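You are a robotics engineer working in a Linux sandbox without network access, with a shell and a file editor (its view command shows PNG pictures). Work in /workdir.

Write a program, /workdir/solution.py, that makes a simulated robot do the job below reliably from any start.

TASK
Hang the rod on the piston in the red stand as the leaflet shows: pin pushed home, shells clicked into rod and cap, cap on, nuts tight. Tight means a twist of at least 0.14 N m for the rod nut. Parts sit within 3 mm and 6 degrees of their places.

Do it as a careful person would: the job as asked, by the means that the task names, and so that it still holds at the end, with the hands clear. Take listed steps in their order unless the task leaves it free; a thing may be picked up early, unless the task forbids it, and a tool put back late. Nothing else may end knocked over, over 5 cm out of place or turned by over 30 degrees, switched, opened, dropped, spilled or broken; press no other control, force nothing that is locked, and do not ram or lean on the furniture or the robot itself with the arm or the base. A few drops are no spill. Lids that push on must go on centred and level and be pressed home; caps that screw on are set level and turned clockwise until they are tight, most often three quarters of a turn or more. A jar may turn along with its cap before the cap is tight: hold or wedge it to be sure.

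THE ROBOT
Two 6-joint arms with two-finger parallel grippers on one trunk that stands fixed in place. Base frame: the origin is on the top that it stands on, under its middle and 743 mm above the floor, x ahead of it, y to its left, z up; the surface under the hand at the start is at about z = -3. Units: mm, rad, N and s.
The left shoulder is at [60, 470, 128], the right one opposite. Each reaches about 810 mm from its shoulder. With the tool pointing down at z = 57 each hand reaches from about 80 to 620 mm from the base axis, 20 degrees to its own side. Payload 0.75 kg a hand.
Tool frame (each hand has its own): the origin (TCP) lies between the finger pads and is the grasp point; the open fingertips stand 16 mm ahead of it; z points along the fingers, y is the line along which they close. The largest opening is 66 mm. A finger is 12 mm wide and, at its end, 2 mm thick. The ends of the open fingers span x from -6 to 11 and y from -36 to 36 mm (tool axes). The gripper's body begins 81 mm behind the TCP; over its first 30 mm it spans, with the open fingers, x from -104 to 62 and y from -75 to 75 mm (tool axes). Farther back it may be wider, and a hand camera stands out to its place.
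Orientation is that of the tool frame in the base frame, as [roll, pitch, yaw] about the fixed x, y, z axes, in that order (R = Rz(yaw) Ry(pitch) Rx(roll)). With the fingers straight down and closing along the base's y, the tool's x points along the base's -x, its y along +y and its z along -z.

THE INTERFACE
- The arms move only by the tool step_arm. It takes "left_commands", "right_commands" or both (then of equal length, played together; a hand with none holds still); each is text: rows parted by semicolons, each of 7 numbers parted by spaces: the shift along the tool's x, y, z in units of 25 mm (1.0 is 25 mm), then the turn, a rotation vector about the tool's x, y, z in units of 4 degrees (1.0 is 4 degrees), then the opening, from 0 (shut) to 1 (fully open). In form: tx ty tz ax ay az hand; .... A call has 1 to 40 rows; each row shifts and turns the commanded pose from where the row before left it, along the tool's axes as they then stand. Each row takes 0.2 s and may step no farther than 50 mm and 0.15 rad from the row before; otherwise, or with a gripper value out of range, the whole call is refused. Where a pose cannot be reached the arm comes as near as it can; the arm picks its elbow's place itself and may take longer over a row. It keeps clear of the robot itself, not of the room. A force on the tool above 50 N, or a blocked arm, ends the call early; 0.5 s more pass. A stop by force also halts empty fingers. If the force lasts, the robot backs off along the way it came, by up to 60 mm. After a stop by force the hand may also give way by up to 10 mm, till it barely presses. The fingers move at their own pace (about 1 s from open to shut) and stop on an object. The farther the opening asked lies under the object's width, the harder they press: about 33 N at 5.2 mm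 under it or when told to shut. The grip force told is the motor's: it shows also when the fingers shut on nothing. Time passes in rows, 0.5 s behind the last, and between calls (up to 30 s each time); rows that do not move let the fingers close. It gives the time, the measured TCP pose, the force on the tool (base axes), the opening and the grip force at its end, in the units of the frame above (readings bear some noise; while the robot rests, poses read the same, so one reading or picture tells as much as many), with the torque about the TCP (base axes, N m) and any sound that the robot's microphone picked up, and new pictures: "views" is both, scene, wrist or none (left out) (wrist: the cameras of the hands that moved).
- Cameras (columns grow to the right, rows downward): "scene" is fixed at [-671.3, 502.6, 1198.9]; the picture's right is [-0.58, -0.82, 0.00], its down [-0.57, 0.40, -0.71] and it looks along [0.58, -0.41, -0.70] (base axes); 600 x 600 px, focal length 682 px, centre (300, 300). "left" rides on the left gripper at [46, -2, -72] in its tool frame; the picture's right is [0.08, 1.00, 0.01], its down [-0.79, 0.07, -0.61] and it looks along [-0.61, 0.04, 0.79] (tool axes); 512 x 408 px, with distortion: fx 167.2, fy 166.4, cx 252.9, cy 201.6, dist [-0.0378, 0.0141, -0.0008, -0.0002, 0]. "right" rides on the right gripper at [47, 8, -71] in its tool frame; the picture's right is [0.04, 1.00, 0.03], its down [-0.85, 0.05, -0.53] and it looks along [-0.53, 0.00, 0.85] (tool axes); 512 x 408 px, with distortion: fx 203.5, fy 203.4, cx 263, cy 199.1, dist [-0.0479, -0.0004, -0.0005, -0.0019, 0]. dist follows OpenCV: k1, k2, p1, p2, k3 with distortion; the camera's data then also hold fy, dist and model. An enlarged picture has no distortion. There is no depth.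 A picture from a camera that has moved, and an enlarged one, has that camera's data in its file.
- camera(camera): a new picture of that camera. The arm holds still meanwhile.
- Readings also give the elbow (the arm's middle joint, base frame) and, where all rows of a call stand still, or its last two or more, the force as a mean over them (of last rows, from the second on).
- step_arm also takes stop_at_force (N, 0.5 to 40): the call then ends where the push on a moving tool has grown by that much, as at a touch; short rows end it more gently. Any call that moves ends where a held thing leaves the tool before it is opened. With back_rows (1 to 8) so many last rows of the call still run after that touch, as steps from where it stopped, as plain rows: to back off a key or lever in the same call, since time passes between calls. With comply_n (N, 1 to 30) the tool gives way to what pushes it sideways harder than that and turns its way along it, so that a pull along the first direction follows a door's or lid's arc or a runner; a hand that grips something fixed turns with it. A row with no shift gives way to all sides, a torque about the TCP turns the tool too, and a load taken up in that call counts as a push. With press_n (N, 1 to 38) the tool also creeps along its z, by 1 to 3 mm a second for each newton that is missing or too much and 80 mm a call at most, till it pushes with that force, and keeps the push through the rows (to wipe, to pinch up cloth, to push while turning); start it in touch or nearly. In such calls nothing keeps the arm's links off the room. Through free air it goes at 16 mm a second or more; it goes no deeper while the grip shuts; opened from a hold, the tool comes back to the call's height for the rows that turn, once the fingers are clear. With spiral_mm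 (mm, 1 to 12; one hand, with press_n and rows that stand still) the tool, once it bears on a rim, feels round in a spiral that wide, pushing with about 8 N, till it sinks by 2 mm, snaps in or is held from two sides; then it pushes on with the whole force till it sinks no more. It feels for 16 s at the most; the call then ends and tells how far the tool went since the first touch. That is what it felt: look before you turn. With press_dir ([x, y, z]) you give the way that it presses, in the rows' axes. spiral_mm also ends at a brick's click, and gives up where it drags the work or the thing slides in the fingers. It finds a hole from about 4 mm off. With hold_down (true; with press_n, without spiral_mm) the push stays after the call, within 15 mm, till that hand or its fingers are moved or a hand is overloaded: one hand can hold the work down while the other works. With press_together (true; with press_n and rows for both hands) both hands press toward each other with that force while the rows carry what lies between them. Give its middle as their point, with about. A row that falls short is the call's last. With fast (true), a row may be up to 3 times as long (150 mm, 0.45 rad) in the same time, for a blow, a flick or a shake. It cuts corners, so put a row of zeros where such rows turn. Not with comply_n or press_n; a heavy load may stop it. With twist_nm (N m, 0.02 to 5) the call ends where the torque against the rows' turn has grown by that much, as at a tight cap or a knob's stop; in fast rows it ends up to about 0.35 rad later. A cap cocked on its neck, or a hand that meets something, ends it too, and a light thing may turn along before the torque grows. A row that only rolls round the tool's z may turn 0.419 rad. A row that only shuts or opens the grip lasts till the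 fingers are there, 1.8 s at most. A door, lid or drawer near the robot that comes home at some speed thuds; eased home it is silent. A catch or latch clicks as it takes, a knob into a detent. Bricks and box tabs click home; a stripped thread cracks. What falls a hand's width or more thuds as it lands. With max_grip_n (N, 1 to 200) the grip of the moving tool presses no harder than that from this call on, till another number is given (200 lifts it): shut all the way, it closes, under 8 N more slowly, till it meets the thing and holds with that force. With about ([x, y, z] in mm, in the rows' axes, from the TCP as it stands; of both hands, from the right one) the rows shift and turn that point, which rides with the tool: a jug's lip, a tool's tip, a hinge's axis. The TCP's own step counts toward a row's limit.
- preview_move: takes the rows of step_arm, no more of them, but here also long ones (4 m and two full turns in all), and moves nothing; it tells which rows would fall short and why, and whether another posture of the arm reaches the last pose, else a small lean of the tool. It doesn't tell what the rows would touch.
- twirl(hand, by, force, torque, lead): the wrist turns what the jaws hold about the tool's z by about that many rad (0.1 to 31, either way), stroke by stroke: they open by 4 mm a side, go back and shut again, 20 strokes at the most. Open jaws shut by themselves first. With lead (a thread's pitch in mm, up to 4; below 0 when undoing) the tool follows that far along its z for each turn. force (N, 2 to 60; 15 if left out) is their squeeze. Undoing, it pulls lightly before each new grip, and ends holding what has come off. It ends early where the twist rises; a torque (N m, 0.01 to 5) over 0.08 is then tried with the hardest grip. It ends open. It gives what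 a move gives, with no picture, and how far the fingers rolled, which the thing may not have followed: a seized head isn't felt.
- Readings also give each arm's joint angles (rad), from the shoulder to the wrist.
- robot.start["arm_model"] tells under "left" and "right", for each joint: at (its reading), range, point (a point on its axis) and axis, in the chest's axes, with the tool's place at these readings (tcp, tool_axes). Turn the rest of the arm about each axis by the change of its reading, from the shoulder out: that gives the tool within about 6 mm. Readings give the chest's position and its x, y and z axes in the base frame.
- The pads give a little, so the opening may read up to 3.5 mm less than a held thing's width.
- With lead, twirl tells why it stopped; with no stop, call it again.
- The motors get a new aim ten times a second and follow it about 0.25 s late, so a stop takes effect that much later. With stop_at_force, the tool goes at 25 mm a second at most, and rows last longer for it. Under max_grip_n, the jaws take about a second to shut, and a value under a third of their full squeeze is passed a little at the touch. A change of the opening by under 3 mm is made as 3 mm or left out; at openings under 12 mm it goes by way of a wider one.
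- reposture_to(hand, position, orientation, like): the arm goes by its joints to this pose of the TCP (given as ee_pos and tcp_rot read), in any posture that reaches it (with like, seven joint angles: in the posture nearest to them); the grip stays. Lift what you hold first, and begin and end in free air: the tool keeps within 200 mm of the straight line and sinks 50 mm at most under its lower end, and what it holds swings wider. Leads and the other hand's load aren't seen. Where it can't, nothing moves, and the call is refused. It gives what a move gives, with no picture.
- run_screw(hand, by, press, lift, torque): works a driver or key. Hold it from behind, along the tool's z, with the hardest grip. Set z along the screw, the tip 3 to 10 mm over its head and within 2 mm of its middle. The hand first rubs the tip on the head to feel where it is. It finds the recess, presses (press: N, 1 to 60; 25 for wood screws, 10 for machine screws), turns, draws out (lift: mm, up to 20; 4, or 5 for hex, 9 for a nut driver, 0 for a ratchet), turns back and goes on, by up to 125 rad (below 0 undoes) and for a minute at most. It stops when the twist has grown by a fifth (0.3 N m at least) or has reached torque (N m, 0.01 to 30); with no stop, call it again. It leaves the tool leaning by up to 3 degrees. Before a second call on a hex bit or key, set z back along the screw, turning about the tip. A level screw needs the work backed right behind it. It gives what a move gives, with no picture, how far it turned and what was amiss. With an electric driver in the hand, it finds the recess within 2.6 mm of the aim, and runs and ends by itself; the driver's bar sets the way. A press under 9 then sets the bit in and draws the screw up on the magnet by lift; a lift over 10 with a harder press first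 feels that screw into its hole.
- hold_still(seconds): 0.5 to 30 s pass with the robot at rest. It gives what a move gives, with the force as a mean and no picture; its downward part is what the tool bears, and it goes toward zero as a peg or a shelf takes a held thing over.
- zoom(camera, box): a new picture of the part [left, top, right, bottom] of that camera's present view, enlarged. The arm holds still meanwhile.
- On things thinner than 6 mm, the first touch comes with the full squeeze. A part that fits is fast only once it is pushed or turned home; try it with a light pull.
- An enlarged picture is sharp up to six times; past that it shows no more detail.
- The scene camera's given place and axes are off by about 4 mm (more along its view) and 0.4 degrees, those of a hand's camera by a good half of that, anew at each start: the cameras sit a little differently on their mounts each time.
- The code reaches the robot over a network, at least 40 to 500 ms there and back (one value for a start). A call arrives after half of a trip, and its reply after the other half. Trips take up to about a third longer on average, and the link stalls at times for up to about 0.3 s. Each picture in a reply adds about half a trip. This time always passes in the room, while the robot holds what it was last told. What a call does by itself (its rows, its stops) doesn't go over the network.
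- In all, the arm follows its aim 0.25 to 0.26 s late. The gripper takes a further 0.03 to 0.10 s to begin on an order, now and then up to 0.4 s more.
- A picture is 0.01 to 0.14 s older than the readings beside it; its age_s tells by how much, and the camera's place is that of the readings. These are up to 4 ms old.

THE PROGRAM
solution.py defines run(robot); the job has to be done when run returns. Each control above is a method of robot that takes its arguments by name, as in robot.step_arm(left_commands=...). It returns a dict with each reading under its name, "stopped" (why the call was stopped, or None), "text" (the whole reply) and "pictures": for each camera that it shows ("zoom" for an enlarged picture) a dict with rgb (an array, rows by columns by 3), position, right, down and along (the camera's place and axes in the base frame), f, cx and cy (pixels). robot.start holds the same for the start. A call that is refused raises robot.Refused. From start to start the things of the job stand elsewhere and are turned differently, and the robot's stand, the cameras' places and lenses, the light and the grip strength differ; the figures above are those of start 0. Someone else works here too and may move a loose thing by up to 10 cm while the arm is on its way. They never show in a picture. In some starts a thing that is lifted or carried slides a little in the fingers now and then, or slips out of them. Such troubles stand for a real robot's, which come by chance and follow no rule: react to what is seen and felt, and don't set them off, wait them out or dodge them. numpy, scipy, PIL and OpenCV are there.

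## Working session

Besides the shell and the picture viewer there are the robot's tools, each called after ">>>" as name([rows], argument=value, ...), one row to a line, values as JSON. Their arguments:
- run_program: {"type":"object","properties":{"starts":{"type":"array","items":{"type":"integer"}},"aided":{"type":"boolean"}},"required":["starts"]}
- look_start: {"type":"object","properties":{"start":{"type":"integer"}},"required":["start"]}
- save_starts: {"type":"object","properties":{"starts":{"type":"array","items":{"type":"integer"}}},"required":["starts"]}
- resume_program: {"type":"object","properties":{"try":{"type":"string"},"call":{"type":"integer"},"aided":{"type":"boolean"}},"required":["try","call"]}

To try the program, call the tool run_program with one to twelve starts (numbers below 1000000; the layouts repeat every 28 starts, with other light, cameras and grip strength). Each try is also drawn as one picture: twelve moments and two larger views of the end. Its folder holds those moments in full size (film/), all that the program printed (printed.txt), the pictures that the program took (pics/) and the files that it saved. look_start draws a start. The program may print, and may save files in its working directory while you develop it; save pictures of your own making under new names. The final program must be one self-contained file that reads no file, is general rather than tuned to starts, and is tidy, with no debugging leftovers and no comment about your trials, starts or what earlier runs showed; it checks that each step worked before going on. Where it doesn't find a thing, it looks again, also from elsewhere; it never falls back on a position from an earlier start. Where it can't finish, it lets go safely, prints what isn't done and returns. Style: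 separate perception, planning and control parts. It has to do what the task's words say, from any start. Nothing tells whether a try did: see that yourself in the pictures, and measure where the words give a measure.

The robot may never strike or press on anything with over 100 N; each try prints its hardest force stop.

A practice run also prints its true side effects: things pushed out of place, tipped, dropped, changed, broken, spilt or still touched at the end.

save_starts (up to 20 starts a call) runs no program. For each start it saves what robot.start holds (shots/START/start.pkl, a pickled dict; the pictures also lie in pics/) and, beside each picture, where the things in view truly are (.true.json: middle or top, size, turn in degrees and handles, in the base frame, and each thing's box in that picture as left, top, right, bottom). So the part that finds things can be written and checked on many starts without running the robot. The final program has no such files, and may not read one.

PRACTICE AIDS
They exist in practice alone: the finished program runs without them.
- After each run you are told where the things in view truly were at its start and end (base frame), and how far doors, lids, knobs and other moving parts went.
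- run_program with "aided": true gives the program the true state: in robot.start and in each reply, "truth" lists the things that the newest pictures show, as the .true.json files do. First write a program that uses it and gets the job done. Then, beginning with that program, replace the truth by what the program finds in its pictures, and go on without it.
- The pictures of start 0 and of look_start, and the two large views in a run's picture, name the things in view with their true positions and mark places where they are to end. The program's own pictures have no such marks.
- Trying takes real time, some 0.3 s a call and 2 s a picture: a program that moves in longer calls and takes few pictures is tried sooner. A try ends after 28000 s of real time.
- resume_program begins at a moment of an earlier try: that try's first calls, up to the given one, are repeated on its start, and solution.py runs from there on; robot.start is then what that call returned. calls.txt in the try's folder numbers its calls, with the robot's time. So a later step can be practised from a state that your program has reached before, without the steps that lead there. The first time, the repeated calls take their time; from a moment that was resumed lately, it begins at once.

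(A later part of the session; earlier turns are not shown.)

```bash
cd /workdir; ls; ls src dev | head -120; wc -l src/*
```

```text
dev
pics
runs
shots
solution.py
src
start0
view
dev:
__pycache__
build.sh
col0.py
dbg.py
dims.py
dims2.py
e1.py
e10.py
e11.py
e12.py
e13.py
e2.py
e3.py
e4.py
e5.py
e6.py
e7.py
e8.py
e9.py
fing.py
kin0.py
last.py
lib.py
loc.pkl
loc0.py
models0.py
mont.py
o.sh
ov.py
p.sh
q.sh
rect.py
s.sh
sub.py
t1.py
t10.py
t11.py
t12.py
t13.py
t14.py
t15.py
t16.py
t17.py
t18.py
t19.py
t2.py
t20.py
t21.py
t22.py
t23.py
t24.py
t25.py
t3.py
t4.py
t5.py
t6.py
t7.py
t8.py
t9.py
tl.py
tr.py
v1.py

src:
00_head.py
10_view.py
11_shapes.py
12_edges.py
13_parts.py
14_search.py
20_kinematics.py
21_calibration.py
22_space.py
23_grasps.py
24_planner.py
30_arm.py
31_hand.py
32_cell.py
33_scout.py
34_handling.py
35_nuts.py
36_job.py
   106 src/00_head.py
   230 src/10_view.py
   118 src/11_shapes.py
   129 src/12_edges.py
   237 src/13_parts.py
   121 src/14_search.py
    83 src/20_kinematics.py
   101 src/21_calibration.py
   193 src/22_space.py
    77 src/23_grasps.py
   197 src/24_planner.py
   119 src/30_arm.py
   122 src/31_hand.py
   251 src/32_cell.py
   119 src/33_scout.py
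   134 src/34_handling.py
    82 src/35_nuts.py
   417 src/36_job.py
  2836 total
```

```bash
cd /workdir; cat src/36_job.py
```

```text
class Job:
    """The leaflet's steps."""

    TRIES = 9
    PIN_FORCE, SHELL_FORCE = 19, 43  # N at the most, in a steady push
    SHOVES = range(26, 41, 2)  # N, for a tight pin
    # How far a base may have moved since it was last seen: shifts and turns.
    PLAY = {'piston': (0.5, 0.5, 0.1, 0.003, 0.003, 0.02), 'rod': (0.3, 0.3, 0.2, 0.01, 0.01, 0.02),
            'cap': (1.5, 1.5, 0.5, 0.01, 0.01, 0.03)}

    def __init__(self, robot):
        self.cell = Cell(robot)
        self.kit, self.hands = self.cell.kit, Handler(self.cell)
        self.planner, self.scout, self.runner = self.hands.planner, self.hands.scout, NutRunner(self.hands)
        self.facing = None  # the pose in which the piston is to stand

    def steps(self):
        """What has to come about, in order, and the call that does it."""
        kit = self.kit
        return [('parts found', self.take_stock),
                ("piston's bore within reach", self.turn_piston),
                ('rod in the piston', self.hang_rod),
                ('pin started', self.start_pin),
                ('pin pushed home', self.drive_pin),
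                ('shell clicked into the rod', lambda: self.fit_shell(0, kit.rod, kit.big_end())),
                ('shell clicked into the cap', lambda: self.fit_shell(1, kit.cap, np.eye(4))),
                ('cap on', self.put_cap),
                ('first nut on', lambda: self.start_nut(0)),
                ('second nut on', lambda: self.start_nut(1)),
                *[(f'{which} nut {state}', lambda index=index: self.tighten_nut(index))
                  for state in ('run down', 'tight') for index, which in enumerate(('first', 'second'))],
                ('rod set straight', self.straighten),
                ('pin checked', self.check_pin)]

    def attempt(self, step):
        """Carries out a step. After trouble the hands get clear, and it is begun anew."""
        self.cell.link.clicked = False
        for count in range(1, self.TRIES + 1):
            try:
                return step()
            except Failed as trouble:
                print(f'Trouble: {trouble}.')
                self.recover(put_away=count % 3 == 0)
        raise Failed('a step keeps failing')

    def recover(self, put_away):
        for arm in sorted(self.cell.arms, key=lambda arm: bool(arm.held)):
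            arm.shunned.append(arm.q)
            with contextlib.suppress(Failed):
                self.hands.get_clear(arm)
                if arm.held and put_away:
                    self.hands.put_away(arm)

    def withdraw(self):
        """Takes both hands well clear of the work."""
        for arm in self.cell.arms * 2:
            with contextlib.suppress(Failed):
                self.cell.travel(arm, arm.home, None)

    def take_stock(self):
        """Finds the parts, then measures the stand and the kit's size from three sides."""
        cell, stand, views = self.cell, self.kit.stand, []
        self.scout.take_stock()
        for arm in cell.arms:
            if cell.face(arm, [stand], stand.middle(), 220, 0.8):
                views.append(cell.picture(arm, stand.corners()))
        views.append(cell.picture(None, stand.corners()))
        for doubt in (3, 0.5):
            fit = measure(stand, views, stand.T, doubt * np.array([1, 1, 0.5, 0.001, 0.001, 0.01, 0.005]), 0.5)
            stand.found(fit.T @ shift(stand.shape.middle * (1 - fit.size)))
            self.kit.piston.found(stand.T)
            self.kit.resize(self.kit.size * fit.size)
        self.scout.find_circlip()
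        costs = [self.pin_cost(self.kit.piston.T @ twin) for twin in stand.twins]
        self.facing = self.kit.piston.T @ stand.twins[int(costs[0] > costs[1] + Planner.FAIR)]

    def present(self, part, goal, point):
        """Brings a part to where its way in begins, with the other hand looking on at a point.

        Returns the arm, and that way as seen from the part's base.
        """
        move, base = self.hands.fetch(part, goal), goal.bases[0]
        self.cell.face(self.cell.other(move.arm), [part, base], point, avoid=move.path @ move.grasp.T)
        return move.arm, inv(base.T) @ move.path

    def measure_base(self, base, points, arm=None):
        """Takes views of some points of a base, and sets them right on it."""
        views = self.cell.pictures(apply(base.T, points), arm)
        if base is self.kit.piston:
            views = Fit(self.kit.stand.shape, views, self.kit.stand.T, np.repeat([0.1, 0.001], 3), 1.).views
        fit = measure(base, views, base.T, self.PLAY[base.name], 0.5 if base is self.kit.piston else 1., (0, 0, 0))
        base.found(fit.T)
        return fit.views

    def align(self, arm, base, points, doubt):
        """Measures how the held part stands to the base that it goes into."""
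        part, views = arm.held, self.measure_base(base, points, arm)
        spread = doubt * np.repeat([1, min(part.extent / 2400, 0.025)], 3)
        arm.carry(part, measure(part, views, part.T, spread, 0.15, apply(inv(arm.hold), TIP)).T)

    def insert(self, arm, base, points, T, nose, stroke, force, short=5, guided=False):
        """Lines the held part up a stroke away from pose T in its base's frame, and pushes it there.

        If it stays so many mm short, it has caught: it is drawn back and lined up anew, later a little to one side.
        """
        for spread in (0, 0, 0.4, 0.6):
            aside = spread * unit(np.cross(stroke, self.planner.random.standard_normal(3)))
            arm.hover(shift(-stroke) @ base.T @ T, nose, unit(stroke))
            self.align(arm, base, points, 0.7)
            arm.hover(shift(aside - stroke) @ base.T @ T, nose, unit(stroke))
            if arm.feed(shift(aside) @ base.T @ T, nose, unit(stroke), force, guided) < short:
                return
            arm.relax()
            arm.slide(arm.trail.pop(), 5)
        raise Failed(f'the {arm.held.name} catches on the {base.name}')

    def inspect(self, part, base, points, spread=(1, 1, 1, 0.03, 0.03, 0.03)):
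        """Measures how a part that has been let go sits on its base."""
        part.found(part.T, base)
        self.cell.expose(part, apply(base.T, points).mean(0))
        views = self.measure_base(base, points)
        part.found(measure(part, views, base.T @ part.seat, spread, 0.15, (0, 0, 0)).T, base)

    def sits(self, part, T, length, angle):
        """Whether a part is out of the hands and within so many mm and degrees of pose T."""
        self.cell.things()
        limits = np.r_[np.broadcast_to(length, 3), np.broadcast_to(angle, 3) * DEG]
        return not self.cell.holder(part) and bool(np.all(np.abs(part.offset(T)) < limits))

    def turn_piston(self):
        """Turns the piston in its stand, stroke by stroke, if the pin could not be brought in as it stood."""
        piston, scene = self.kit.piston, corners((-50, -50, 10), (50, 50, 70))
        self.scout.make_sure(piston)
        for _ in range(12):
            angle = untwist(inv(piston.T) @ self.facing)[5]
            if abs(angle) < 2.5 * DEG:
                return
            plan = self.planner.swivel(piston, angle + np.sign(angle) * DEG)
            require(plan, 'no hand can turn the piston')
            _, arm, grasp, path, _ = plan[0]
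            self.hands.approach(piston, plan[0])
            self.hands.close_on(arm, piston, piston.T, grasp)
            hold = inv(arm.pose()) @ piston.T
            for T in piston.T @ inv(path[0]) @ path[1:]:
                arm.slide(T @ inv(hold), 3)
            piston.found(self.facing @ turn(2, untwist(inv(self.facing) @ arm.pose() @ hold)[5]))
            self.hands.let_go(arm, Planner.STANDOFF)
            piston.found(self.hands.sight(arm, piston, lying_spread(piston.T, 1, 0.08)))
            self.measure_base(piston, scene, arm)
        raise Failed('the piston does not turn')

    def hang_rod(self):
        kit, k = self.kit, self.kit.size
        rod, piston, nose = kit.rod, kit.piston, np.zeros(3)
        whole, lower = corners((-40, -60, 25), (40, 60, 270)), corners((-35, -40, 25), (35, 40, 200))
        self.scout.make_sure(piston)
        self.scout.make_sure(rod, kit.bore())
        if not self.sits(rod, kit.bore(), 1.5, 4):
            goal = from_above(kit.bore(), 95 * k, [piston, kit.stand])
            arm, way = self.present(rod, goal, apply(kit.bore(), 50 * EZ))
            self.align(arm, piston, whole, 2)
            past_jaws = inv(piston.T) @ self.facing @ raised(way[-1], 35 * k)
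            self.insert(arm, piston, whole, past_jaws, nose, -49 * k * EZ, 4)
            self.insert(arm, piston, lower, raised(way[-1], -2.5), nose, -34.5 * k * EZ, 8)
            self.hands.let_go(arm, 90)
            self.inspect(rod, piston, lower)
        require(self.sits(rod, kit.bore(), 1.5, 4), "the rod's eye is not in line with the piston's bore")

    def pin_goal(self):
        """The pin's way until it has passed half the rod's eye."""
        kit = self.kit
        return Goal([kit.bore() @ shift((depth - BOSS_FACE - PIN_HALF) * kit.size * EX) for depth in (-4, 10, 30)],
                    [kit.piston, kit.stand, kit.rod])

    def pin_pushes(self):
        """The (cost, tool pose) in which the shut fingers' corner bears on the rim of the pin's end."""
        k = self.kit.size
        return [(abs(lean - 45) / 20 + abs(roll) / 100, self.kit.bore() @ shift(-PIN_HALF * k * EX) @ turn(0, roll * DEG)
                 @ frame(leaning(1, -lean), side * EY, -7 * k * EZ) @ shift(-TIP + 5 * side * EX))
                for roll in range(-75, 76, 15) for side in (1, -1) for lean in np.array([22, 30, 40, 50]) + 5 * side]

    def pin_cost(self, T):
        """How hard it would be to fit the pin if the piston had pose T."""
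        kit = self.kit
        with self.cell.supposing(kit.piston, T), self.cell.supposing(kit.rod, kit.bore()):
            push = self.planner.poke(self.pin_pushes(), -36 * kit.size * T[:3, 0], 0, self.pin_goal().bases)
            return self.planner.put_cost(kit.pin, self.pin_goal()) + total(push)

    def pin_is_started(self):
        return self.sits(self.kit.pin, self.kit.bore(), (52 * self.kit.size, 3, 3), 10)

    def pin_shortfall(self):
        """Measures how many mm the pin has yet to go."""
        pin, piston = self.kit.pin, self.kit.piston
        pin.found(self.kit.bore() @ shift(pin.offset(self.kit.bore())[0] * EX))
        tail = pin.offset(piston.T)[0] - PIN_HALF * pin.size
        self.inspect(pin, piston, corners((tail - 10, -35, 12), (0, 35, 70)), (2.5, 0.3, 0.3, 0.001, 0.01, 0.01))
        return -pin.offset(self.kit.bore())[0]

    def start_pin(self):
        kit = self.kit
        pin, piston, scene = kit.pin, kit.piston, corners((-100, -30, 17), (10, 30, 67))
        self.scout.make_sure(piston)
        self.scout.make_sure(pin, self.pin_goal().path[-1], kit.bore())
        if not self.pin_is_started():
            arm, way = self.present(pin, self.pin_goal(), apply(kit.bore(), -40 * EX))
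            inward, nose = piston.T[:3, 0], PIN_HALF * kit.size * way[-1][0, :3]
            self.align(arm, piston, scene, 2)
            self.insert(arm, piston, scene, way[1], nose, -16 * kit.size * inward, 14, 7, True)
            missing = arm.feed(piston.T @ way[2], nose, inward, self.PIN_FORCE, guided=True)
            for force in self.SHOVES:
                if missing > 12:
                    missing = arm.shove(piston.T @ way[2] @ inv(arm.hold), inward, force)
            self.hands.let_go(arm)
            self.pin_shortfall()
        require(self.pin_is_started(), 'the pin is not in the bore')

    def drive_pin(self):
        """Pushes the pin on until the circlip stops it."""
        self.start_pin()
        kit = self.kit
        pin, bore, inward = kit.pin, kit.bore(), kit.bore()[:3, 0]
        way = (pin.offset(bore)[0] - 4) * inward
        arm, start, end = self.hands.reach_for(self.pin_pushes(), way, 0, [pin, *self.pin_goal().bases])
        arm.slide(start, 5)
        arm.settle(start, loose=inward)
        arm.push(shift(-1.5 * inward) @ end, inward, self.PIN_FORCE)
        tight = arm.effort + 4 > self.PIN_FORCE
        missing = arm.push(shift(3 * inward) @ end, inward, min(arm.effort + 6, self.PIN_FORCE)) - 3
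        for force in self.SHOVES:
            if tight:
                missing = arm.shove(end, inward, force)
                tight = missing > 2
        pin.found(shift(-max(missing, 0) * inward) @ bore)
        arm.relax()
        arm.slide(backed(start, 15))
        require(self.pin_shortfall() < 1.5, 'the pin does not go home')

    def check_pin(self):
        kit = self.kit
        end = apply(kit.bore(), -PIN_HALF * kit.size * EX)
        arms = sorted(self.cell.arms, key=lambda arm: norm(arm.pose()[:3, 3] - end))
        any(self.cell.face(arm, [kit.pin, kit.piston], end) for arm in arms)
        if kit.piston.lost or kit.pin.lost or self.pin_shortfall() > 1.5:
            self.drive_pin()

    def choose(self, parts, index, goals):
        """Of two like parts, gives each to the goal that it can reach more easily."""
        if index == 0 and not any(part.lost or part.base or self.cell.holder(part) for part in parts):
            parts[:] = min(itertools.permutations(parts), key=lambda order: sum(
                min(total(self.planner.delivery(*pair)), 2 * Planner.FAIR) for pair in zip(order, goals)))
        self.scout.make_sure(parts[index], goals[index].path[-1])
        return parts[index]

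    def shell_goals(self):
        kit = self.kit
        return [from_above(kit.rod.T @ kit.big_end(), 62, [kit.rod]), from_above(kit.cap.T, 40, [kit.cap])]

    def shell_cost(self):
        """How hard it is to set a shell into the cap where that lies."""
        return self.planner.put_cost(self.kit.shells[1], self.shell_goals()[1]) if self.kit.cap.T[2, 2] > 0.95 else np.inf

    def fit_shell(self, index, base, seat):
        kit, link = self.kit, self.cell.link
        scene = apply(seat, corners((-15, -40, -35), (15, 40, 33)))
        for part in (kit.rod, kit.cap):
            self.scout.make_sure(part)
        if base is kit.cap and not self.cell.holder(kit.shells[1]):
            self.hands.arrange(base, self.shell_cost)
        shell = self.choose(kit.shells, index, self.shell_goals())

        def sits(length, angle):
            return self.sits(shell, base.T @ seat, *((2.5, 7) if link.clicked else (length, angle)))

        if not sits((10, 4, 6), (50, 20, 20)):
            self.lay_shell(shell, self.shell_goals()[index], scene)
        shell.found(shell.T, base)
        for remedy, limits in ((self.centre_shell, ((1.8, 4, 6), (50, 6, 6))), (self.level_shell, (6, (4, 9, 9)))):
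            if not sits(*limits):
                remedy(shell, base.T @ seat)
                self.inspect(shell, base, scene, (1, 1, 1, 0.08, 0.03, 0.03))
        require(sits((1.8, 2, 3), 6), f'the shell lies askew in the {base.name}')
        if not link.clicked:
            self.press_shell(shell, base.T @ seat)
            self.inspect(shell, base, scene, (0.5, 0.5, 0.5, 0.02, 0.005, 0.005))
        require(sits((2.5, 2.5, 0.4), 6), f'the shell has not clicked into the {base.name}')

    def lay_shell(self, shell, goal, scene):
        """Lowers a shell as far as the fingertips can go, and lets it sink into its seat."""
        base, radius = goal.bases[0], SHELL_RADIUS * shell.size
        arm, way = self.present(shell, goal, goal.path[-1][:3, 3])
        self.cell.link.clicked = False
        self.align(arm, base, np.vstack([scene, way[0][:3, 3]]), 2)
        _, y, z = apply(inv(arm.hold), TIP + np.outer(np.linspace(-5, 5, 11), EX)).T
        height = max(np.max(-z - np.sqrt(np.maximum(radius ** 2 - y ** 2, 0))), 0) + 0.5
        self.insert(arm, base, scene, raised(way[-1], height), -radius * EZ, (height - 20) * EZ, 3, 3)
        self.hands.let_go(arm, 60)
        shell.found(base.T @ way[-1])
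        self.inspect(shell, base, scene, (1, 1, 1, 0.08, 0.03, 0.03))

    def centre_shell(self, shell, T):
        """Brings a shell between the faces of its seat, which has pose T, by shutting the fingers on those."""
        poses = [(abs(lean) / 10, T @ frame(leaning(0, lean), side * EX, -26 * shell.size * EZ) @ shift(-TIP))
                 for side in (1, -1) for lean in (0, 20, -20)]
        arm, _, end = self.hands.reach_for(poses, 40 * EZ, 50, [shell.base])
        arm.slide(end, 5)
        arm.settle(end)
        arm.set_fingers(18 * shell.size)
        arm.set_fingers(35)
        arm.slide(backed(arm.pose(), 60))
        shell.found(T @ turn(0, shell.offset(T)[3]))

    def level_shell(self, shell, T):
        """Pushes a shell's raised end down until it is flush with its seat, which has pose T."""
        roll = shell.offset(T)[3]
        flush = np.sign(roll) * (10.9 * np.cos(roll) + 11.4) * shell.size * EY
        poses = [(abs(lean) / 5, T @ frame(leaning(1, lean), side * EX, flush) @ shift(-TIP))
                 for side in (1, -1) for lean in (0, 8, -8)]
        arm, _, end = self.hands.reach_for(poses, 35 * EZ, 13 * shell.size, [shell.base])
        above = raised(end, 4 + 22 * abs(np.sin(roll)))
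        arm.slide(above, 5)
        arm.settle(above)
        arm.push(end, -EZ, 6)
        arm.relax()
        arm.slide(raised(arm.pose(), 45))
        shell.found(T)

    def press_shell(self, shell, T):
        poses = [(abs(lean) / 10, T @ frame(leaning(0, lean), side * EX, leaning(0, lean) * 20.1 * shell.size) @ shift(-TIP))
                 for side in (1, -1) for lean in (0, 10, -10)]
        arm, _, end = self.hands.reach_for(poses, 30 * EZ, 6, [shell.base])
        arm.slide(raised(end, 5), 5)
        arm.settle(raised(end, 5))
        arm.push(raised(end, -4), -EZ, self.SHELL_FORCE, guided=True,
                 done=lambda: self.cell.link.clicked or arm.force > self.SHELL_FORCE)
        arm.relax()
        arm.slide(backed(arm.pose(), 60))

    def put_cap(self):
        kit = self.kit
        cap, rod, nose = kit.cap, kit.rod, np.zeros(3)
        seat, studs = kit.big_end() @ turn(0, np.pi), (STUD_TOP - ROD_LENGTH) * kit.size
        scene = apply(kit.big_end(), corners((-15, -42, -25), (15, 42, 70)))
        self.scout.make_sure(rod)
        self.scout.make_sure(cap, rod.T @ seat)
        if not self.sits(cap, rod.T @ seat, 1.5, 4):
            arm, way = self.present(cap, from_above(rod.T @ seat, studs + 10, [rod]), apply(rod.T @ seat, -studs * EZ))
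            self.align(arm, rod, scene, 2)
            self.insert(arm, rod, scene, raised(way[-1], -2.5), nose, -(studs + 4.5) * EZ, 10)
            self.hands.let_go(arm, 50)
            self.inspect(cap, rod, scene)
        require(self.sits(cap, rod.T @ seat, 1.5, 4), 'the cap does not sit on the rod')
        cap.found(cap.T, rod)

    def nut_goal(self, side):
        """A nut's way onto its stud, with as much of a first turn as a hand can give it there."""
        kit = self.kit
        top = kit.rod.T @ kit.stud(side)
        goals = [Goal([raised(top, 10), *(screwed(top, angle) for angle in np.linspace(0, spin, 4))], [kit.rod, kit.cap])
                 for spin in (2.1, 0.5)]
        return goals[int(self.planner.put_cost(kit.nuts[0], goals[0]) > Planner.FAIR)]

    def start_nut(self, index):
        """Sets a nut on its stud and gives it the first turn."""
        kit, rod, nose = self.kit, self.kit.rod, np.zeros(3)
        self.scout.make_sure(rod)
        goals, thread = [self.nut_goal(side) for side in (-1, 1)], kit.stud(2 * index - 1, STUD_TOP - 5)
        nut = self.choose(kit.nuts, index, goals)
        if not self.sits(nut, rod.T @ thread, (3, 3, 7), (15, 15, 180)):
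            arm, way = self.present(nut, goals[index], goals[index].path[1][:3, 3])
            scene = apply(way[1], corners((-25, -25, -43), (25, 25, 24)))
            self.align(arm, rod, scene, 2)
            self.insert(arm, rod, scene, raised(way[1], -5), nose, -7 * EZ, 6, 6)
            self.align(arm, rod, scene, 0.7)
            self.cell.things()
            require(norm(nut.offset(rod.T @ way[1])[:2]) < 1.1, 'the nut does not go onto its stud')
            self.runner.stroke(arm, nut, arm.pose() @ arm.hold)
            self.runner.look(arm, nut)
        require(self.sits(nut, rod.T @ thread, (3, 3, 7), (15, 15, 180)), 'the nut is not on its stud')
        nut.found(nut.T, rod)

    def tighten_nut(self, index):
        self.start_nut(index)
        self.runner.tighten(self.kit.nuts[index])

    def straighten(self):
        """Turns the rod and the piston back, as tightening the nuts has turned them in the stand."""
        rod, piston = self.kit.rod, self.kit.piston
        upright = self.facing @ shift(BORE_HEIGHT * rod.size * EZ)
        for part in (piston, rod):
            self.scout.make_sure(part)
        if not self.sits(rod, upright, 3, (4, 4, 2.5)):
            grasps = all_round(rod, fitting_grasps(rod))
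            arm, _, end = self.hands.reach_for([(grasp.cost, rod.T @ grasp.T) for grasp in grasps], 75 * EZ, 52, [rod])
            rod.found(self.hands.close_on(arm, rod, rod.T, grasps[0]._replace(T=inv(rod.T) @ end)))
            hold, angle = inv(arm.pose()) @ rod.T, rod.offset(upright)[5]
            T = upright @ turn(2, -angle - np.sign(angle) * DEG) @ inv(upright) @ arm.pose()
            arm.slide(T, 3)
            arm.settle(T)
            rod.found(arm.pose() @ hold)
            self.hands.let_go(arm, 90)
            self.inspect(rod, piston, corners((-35, -40, 25), (35, 40, 200)))
        require(self.sits(rod, upright, 3, 4), 'the rod does not stand straight')


def run(robot):
    job = Job(robot)
    steps = job.steps()
    try:
        job.cell.calibrate()
        while steps:
            job.attempt(steps[0][1])
            steps.pop(0)
    except Failed as trouble:
        job.recover(put_away=True)
        print(f"Gave up, as {trouble}. Not done: {', '.join(name for name, _ in steps)}.")
    job.withdraw()
```

```bash
cd /workdir; cat src/00_head.py src/23_grasps.py src/24_planner.py
```

```text
"""Hangs a connecting rod on a piston: rod, pin, shells, cap and nuts.

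PERCEPTION  locates the cameras on the bench's own speckle and fits edge models of the parts.
PLANNING    holds the arms' kinematics, their calibration, clearances and the choice of grasps.
CONTROL     drives the soft joints and carries out the leaflet's steps, checking each one.

Lengths are in mm and angles in rad. Poses are 4 x 4 matrices in the base frame.
"""
import contextlib
import copy
import itertools
from collections import namedtuple

import cv2
import numpy as np
from scipy.optimize import least_squares
from scipy.spatial import ConvexHull
from scipy.spatial.distance import cdist
from scipy.spatial.transform import Rotation

HANDS = ('left', 'right')
EX, EY, EZ = np.eye(3)
DEG = np.pi / 180
MAX_WIDTH = 66.5


class Failed(Exception):
    """A step did not work out."""


def require(condition, complaint):
    if not condition:
        raise Failed(complaint)


def rot(axis, angle):
    """Rotation matrix about the x (0), y (1) or z (2) axis."""
    c, s = np.cos(angle), np.sin(angle)
    i, j = (axis + 1) % 3, (axis + 2) % 3
    R = np.eye(3)
    R[i, i], R[i, j], R[j, i], R[j, j] = c, -s, s, c
    return R


def pose(R=None, p=(0, 0, 0)):
    T = np.eye(4)
    if R is not None:
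        T[:3, :3] = R
    T[:3, 3] = p
    return T


def shift(p):
    return pose(None, p)


def turn(axis, angle):
    return pose(rot(axis, angle))


def inv(T):
    return pose(T[:3, :3].T, -T[:3, :3].T @ T[:3, 3])


def apply(T, points):
    return np.asarray(points, float) @ T[:3, :3].T + T[:3, 3]


def twist(x):
    """Pose from a shift and a rotation vector."""
    return pose(cv2.Rodrigues(np.array(x[3:6], float))[0], x[:3])


def untwist(T):
    return np.r_[T[:3, 3], Rotation.from_matrix(T[:3, :3]).as_rotvec()]


def between(A, B, share):
    """The pose part of the way from A to B."""
    return A @ twist(untwist(inv(A) @ B) * share)


def gap(A, B):
    """Distance and angle between two poses."""
    x = untwist(inv(A) @ B)
    return norm(x[:3]), norm(x[3:])


def norm(v):
    return np.linalg.norm(v, axis=-1)


def unit(v):
    v = np.asarray(v, float)
    return v / np.maximum(norm(v), 1e-12)[..., None]


def wrap(angle):
    return (angle + np.pi) % (2 * np.pi) - np.pi


def frame(z, y, p=(0, 0, 0)):
    """Pose with the given z axis and its y axis as near to y as can be."""
    z = unit(z)
    x = unit(np.cross(y, z))
    return pose(np.column_stack([x, np.cross(z, x), z]), p)
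Grasp = namedtuple('Grasp', 'T width cost')  # the tool's pose in the part's frame


def pinches(part, point, approach, closing, width, cost=0.):
    """The two grasps that put the fingertips at a point of a part, given for size 1."""
    return [Grasp(frame(approach, side * closing, np.array(point) * part.size) @ shift(-TIP), width * part.size, cost)
            for side in (1, -1)]


def all_round(part, grasps):
    """The grasps, on every side on which the part is the same."""
    return [grasp._replace(T=twin @ grasp.T) for grasp in grasps for twin in part.twins]


def leaning(axis, degrees):
    """Straight down, but turned about an axis."""
    return rot(axis, degrees * DEG) @ -EZ


def fitting_grasps(part):
    """Grasps with which a part can be put in its place."""
    if part.name == 'rod':
        groups = [pinches(part, (0, 0, 94), leaning(0, lean), EX, 20.8, lean / 40) for lean in (0, 15, 30)]
    elif part.name == 'pin':
        groups = [pinches(part, 4 * leaning(1, -lean) - 9 * EX, leaning(1, -lean), EY, 2 * PIN_RADIUS, lean / 60)
                  for lean in (0, 10, 20, 30)]
    elif part.name == 'shell':
        groups = [pinches(part, (0, 20.5, -7.5), leaning(0, lean), EX, 19, abs(lean) / 20) for lean in (0, 20, -20, 40)]
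        groups += [pinches(part, 22.7 * leaning(0, lean), leaning(0, lean), EX, 19, 7 + lean / 10) for lean in (0, 20)]
    elif part.name == 'cap':
        groups = [pinches(part, -24 * EZ, -leaning(0, lean), EX, 20.9, lean / 30) for lean in (0, 20)]
    else:
        groups = [pinches(part, 5.2 * EZ, leaning(0, lean), EX, 12.3, lean / 3) for lean in (0, 6, 12)]
    return sum(groups, [])


def lifting_grasps(part):
    """Further grasps, good for passing a part to the other hand or for putting it down anew."""
    if part.name == 'rod':
        groups = [pinches(part, (-3, 0, 72), leaning(1, 90 + lean), EY, 25.7, abs(lean) / 30) for lean in (0, 20, -15)]
    elif part.name == 'pin':
        groups = [pinches(part, 4 * leaning(1, lean) + 9 * EX, leaning(1, lean), EY, 2 * PIN_RADIUS, cost)
                  for lean, cost in ((15, 0), (30, 0), (45, 1))]
    elif part.name == 'shell':
        groups = [pinches(part, (x, 0, z), leaning(1, lean), EY, 2 * SHELL_RADIUS, 1.)
                  for lean, x, z in ((0, 0, -7), (45, -3.5, -6), (90, -6, -3), (135, -2, -5.5))]
        groups += [pinches(part, (-2, 0, -21.75), -EX, EZ, 2.6, 2.), pinches(part, (0, 21.5, -4), -EZ, EY, 2.4, 3.)]
    elif part.name == 'cap':
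        groups = [pinches(part, (0, 27, -17), leaning(0, lean), EX, 20.7, abs(lean) / 60) for lean in (0, -20, -40, 20)]
        groups += [pinches(part, (-5, 30 * side, -11.8), -EX, EZ, LUG_HEIGHT, 1.) for side in (1, -1)]
    else:
        groups = [pinches(part, 6.5 * EZ + 2.5 * leaning(1, lean), leaning(1, lean), EY, 14.6, 2.) for lean in (45, 90, 135)]
        groups += [pinches(part, 4.5 * EZ, R @ leaning(0, lean), R[:, 0], 13.8, lean / 30)
                   for lean in (15, 40, 55) for R in (rot(2, angle * DEG) for angle in (0, 15, 30, 45))]
    return sum(groups, [])


def skirt_grasps(piston, width):
    """Grasps of the piston's skirt in which fingers that are so far apart keep clear of its rim and its bosses."""
    fingers = np.vstack([finger_solid(side, width, 1.5).edges[:, 0] for side in (-1, 1)])
    groups = [pinches(piston, R @ (0, 35.5, 59.5), R @ leaning(1, lean), R[:, 1], 6)
              for lean in range(-60, 61, 10) for R in (rot(2, angle * DEG) for angle in range(-48, 49, 12))]
    return [grasp for grasp in sum(groups, []) if not piston.shape.holds(apply(raised(grasp.T, -1.5), fingers)).any()]


def backed(T, distance):
    """A tool pose drawn back along the fingers."""
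    return T @ shift(-distance * EZ)


def raised(T, height):
    return shift(height * EZ) @ T


def screwed(T, angle):
    """A nut's pose after a clockwise turn on its thread."""
    return T @ pose(rot(2, -angle), -angle / (2 * np.pi) * PITCH * EZ)
Goal = namedtuple('Goal', 'path bases')  # the poses that a part passes on its way in, and what it may touch
Move = namedtuple('Move', 'cost arm grasp path q')  # path: the part's poses; q: the joints where the move begins


def cheapest(moves, count=1):
    return sorted((move for move in moves if move.q is not None), key=lambda move: move.cost)[:count]


def total(moves):
    return sum(move.cost for move in moves) if moves else np.inf


def from_above(T, height, bases=()):
    return Goal([raised(T, height), raised(T, height / 2), T], list(bases))


class Planner:
    """Chooses hands and grasps. A plan is a list of moves; it is empty when there is no way."""

    STANDOFF = 60  # mm from which a hand comes straight at a part
    GAP = 6  # mm between each open finger and the part
    FAIR = 14  # the cost of a plan that needs no alternative

    def __init__(self, cell):
        self.cell = cell
        self.random = np.random.default_rng(2)

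    @staticmethod
    def lowest(tool, grasp):
        """The height of the fingers' lowest point."""
        return placed(tool, finger_balls(grasp.width))[:, 2].min()

    def takes(self, arm, part, grasps):
        """The ways to pick a part up, best first. A part that is in a hand already stays as it is."""
        if self.cell.holder(part):
            return [Move(0., arm, grasp, [], arm.q) for grasp in grasps
                    if arm.held is part and np.allclose(grasp.T, arm.grasp.T)]
        space, moves = self.cell.space(arm, [part], alone=True), []
        floor = apply(part.T, part.shape.edges[:, 0])[:, 2].min()
        for grasp in grasps:
            T = part.T @ grasp.T
            if T[2, 2] < -0.5 and self.lowest(T, grasp) > floor - 1:
                poses = [backed(T, self.STANDOFF), backed(T, 15), T, raised(T, self.STANDOFF)]
                cost, q = space.gripping(grasp.width + 2 * self.GAP).rate(poses)
                moves.append(Move(cost + grasp.cost + 3 * abs(T[2, 1]), arm, grasp, [part.T], q))
        return cheapest(moves, None)

    def puts(self, arm, part, grasps, goal):
        """For each grasp the best way to bring a part to its goal, best first."""
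        space, moves = self.cell.space(arm, goal.bases, alone=True, without=part), []
        for grasp in grasps:
            loaded = space.gripping(grasp.width + self.GAP, apply(inv(grasp.T), part.outline))
            options = []
            for path in (np.array(goal.path) @ twin for twin in part.twins):
                tools = list(path @ grasp.T)
                if tools[-1][2, 2] < 0 and self.lowest(tools[-1], grasp) > self.cell.bench.z - 1:
                    cost, q = loaded.rate(tools + [backed(tools[-1], 25)])
                    options.append(Move(cost + grasp.cost, arm, grasp, path, q))
            moves += [best._replace(grasp=grasp._replace(T=twin @ grasp.T), path=best.path @ inv(twin))
                      for best in cheapest(options) for twin in part.twins]
        return cheapest(moves, None)

    def put_cost(self, part, goal):
        """How hard it is for the better hand to fit a part, however it came by it."""
        return min(total(self.puts(arm, part, fitting_grasps(part), goal)[:1]) for arm in self.cell.arms)

    def poke(self, poses, way, width, touching):
        """The best way for either hand to press with its fingertips in one of some (cost, tool pose)."""
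        moves = []
        for arm in self.cell.arms:
            space = self.cell.space(arm, touching, alone=True).gripping(width)
            for extra, T in poses:
                path = [shift(way) @ T, T]
                cost, q = space.rate([backed(path[0], 15), *path])
                moves.append(Move(cost + extra + 0.002 * gap(arm.pose(), T)[0], arm, None, path, q))
        return cheapest(moves)

    def stroke(self, arms, nut, touching):
        """The grip from which one of some hands can turn a nut farthest."""
        moves = []
        for arm, grasp in itertools.product(arms, fitting_grasps(nut)):
            space = self.cell.space(arm, touching, alone=True).gripping(grasp.width)
            path = [nut.T @ turn(2, -angle * DEG) for angle in range(0, 720, 15)]
            rated = [space.rate([raised(T, 18) @ grasp.T, T @ grasp.T]) for T in path[:24]] * 2
            for first in (i for i in range(0, 24, 4) if rated[i][1] is not None):
                last = first
                while last < first + 20 and rated[last + 1][0] < self.FAIR and norm(rated[last + 1][1] - rated[last][1]) < 0.8:
                    last += 1
                cost = np.mean([cost for cost, _ in rated[first:last + 1]]) + rated[first][0] + 60 / (last - first + 0.1)
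                moves.append(Move(cost + grasp.cost, arm, grasp, path[first:last + 1], rated[first][1]))
        return cheapest(moves)

    def swivel(self, piston, angle):
        """The grip from which a hand can turn the piston farthest toward an angle; a half turn may go either way."""
        moves, width = [], 6 * piston.size + 2 * self.GAP
        ways = [way for way in (angle, angle - np.sign(angle) * 2 * np.pi) if abs(way) < 3.4]
        for arm in self.cell.arms:
            space = self.cell.space(arm, [piston], alone=True).gripping(width)
            for grasp, way in itertools.product(all_round(piston, skirt_grasps(piston, width)), ways):
                path = [piston.T @ turn(2, a) for a in np.linspace(0, way, int(abs(way) / 0.1) + 2)]
                tools = [backed(piston.T @ grasp.T, distance) for distance in (self.STANDOFF, 20, 0)]
                for count, T in enumerate(path[1:], 1):
                    cost, q = space.rate(tools + [T @ grasp.T, backed(T @ grasp.T, self.STANDOFF)])
                    if q is None:
                        break
                    moves.append(Move(cost + 12 / count, arm, grasp, path[:count + 1], q))
        return cheapest(moves)

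    def delivery(self, part, goal, grasps=None):
        """The best way to bring a part to its goal, with one hand if that is good enough."""
        grasps = grasps or fitting_grasps(part)
        plan = self.direct(part, grasps, goal)
        if total(plan) < self.FAIR or part.name in ('shell', 'nut'):
            return plan
        return min(plan, self.passed(part, grasps, goal), key=total)

    def direct(self, part, grasps, goal):
        """The best (take, put) for one hand alone."""
        plans = []
        for arm in self.cell.arms:
            puts = self.puts(arm, part, grasps, goal)
            plans += [[take, put] for take in self.takes(arm, part, [put.grasp for put in puts])
                      for put in puts if put.grasp is take.grasp]
        return min(plans, key=total, default=[])

    def passed(self, part, grasps, goal):
        """The best (take, give, receive, put) with a pass from hand to hand."""
        pairs = []
        for giver, taker in itertools.permutations(self.cell.arms):
            takes = self.takes(giver, part, [giver.grasp] if giver.held else all_round(part, lifting_grasps(part)))[:12]
            puts = self.puts(taker, part, grasps, goal) if takes else []
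            for take, put in itertools.product(takes, puts[::len(puts) // 100 * 2 + 1]):
                room = self.room_between(take, put)
                if room > 4:
                    pairs.append((take.cost + put.cost + 6 * np.exp(-room / 5), take, put))
        pairs.sort(key=lambda pair: pair[0])
        meetings = ((take, self.meeting(part, take, put), put) for _, take, put in pairs[:40])
        return min(itertools.islice(([take, *meeting, put] for take, meeting, put in meetings if meeting), 8),
                   key=total, default=[])

    def room_between(self, *moves):
        """Clearance between two hands on one part."""
        return ball_clearance(*[placed(m.grasp.T, np.vstack([hand_balls(m.arm.cal.seat()),
                                                             finger_balls(m.grasp.width + self.GAP)])) for m in moves])

    def meeting(self, part, give, receive):
        """Where two hands with their grasps on a part can best meet, low over the bare bench: (give, receive)."""
        spaces = [self.cell.space(m.arm, alone=True, without=part).gripping(
            m.grasp.width + 2 * self.GAP, apply(inv(m.grasp.T), part.outline)) for m in (give, receive)]
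        directions = [m.grasp.T[:3, 2] for m in (give, receive)]
        places = self.random.uniform((120, -200, 110), (450, 200, 330), (300, 3))
        options = []
        for place, room in zip(places, self.cell.room(places, part)):
            wanted = [unit(unit(place - m.arm.kin.shoulder) - 0.8 * EZ + 0.5 * self.random.standard_normal(3))
                      for m in (give, receive)]
            spin = self.random.standard_normal(3)
            T = pose(Rotation.align_vectors([*wanted, spin], [*directions, EX], [1, 1, 0.05])[0].as_matrix(), place)
            T = T @ shift(-part.shape.middle)
            options.append((sum(s.least_strain(T @ m.grasp.T) for s, m in zip(spaces, (give, receive)))
                            + place[2] / 200 + np.interp(room, [0, 60], [1, 0]), T))
        for cost, T in sorted(options, key=lambda option: option[0])[:40]:
            rated = [s.rate([backed(T @ m.grasp.T, d) for d in order])
                     for s, m, order in zip(spaces, (give, receive), ((0, self.STANDOFF), (self.STANDOFF, 0)))]
            if all(q is not None and s.clearance(q) > 25 for s, (_, q) in zip(spaces, rated)):
                links = [s.body(q)[1] for s, (_, q) in zip(spaces, rated)]
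                if ball_clearance(*links) > 60:
                    return [m._replace(cost=cost / 2, path=[T], q=q) for m, (_, q) in zip((give, receive), rated)]
        return []

    def best_take(self, part, grasps):
        return cheapest(sum((self.takes(arm, part, all_round(part, grasps)) for arm in self.cell.arms), []))

    def righting(self, part):
        """The best way to pick a part up so that it can be put on its usual side."""
        return self.best_take(part, [grasp for grasp in lifting_grasps(part) if (part.rests[0] @ grasp.T)[2, 2] < -0.5])

    def detour(self, part, cost_onward):
        """The best way to put a part down on the bare bench, so that the job can go on from there.

        A part that cannot be put on its usual side at once is put on the next one. Returns (cost, plan).
        """
        places = self.random.uniform((60, -380, 0), (480, 380, 0), (400, 3)) + self.cell.bench.z * EZ
        places = places[self.cell.room(places, part) > part.extent / 2 + 15][:40]
        places = sorted(places, key=lambda place: abs(place[1]) + 0.3 * norm(place - part.middle()))
        for rest in part.rests[:2]:
            poses = [pose(rot(2, self.random.uniform(-np.pi, np.pi)), place) @ part.lying(rest) for place in places]
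            plans = (self.delivery(part, from_above(T, 40), fitting_grasps(part) + lifting_grasps(part)) for T in poses)
            options = []
            for plan in itertools.islice(filter(None, plans), 12):
                with self.cell.supposing(part, plan[-1].path[-1]):
                    onward = cost_onward() if rest is part.rests[0] else self.FAIR + total(self.righting(part))
                options.append((max(total(plan), onward), plan))
                if sum(cost < self.FAIR for cost, _ in options) == 3:
                    break
            if options:
                return min(options, key=lambda option: option[0])
        return np.inf, []
```

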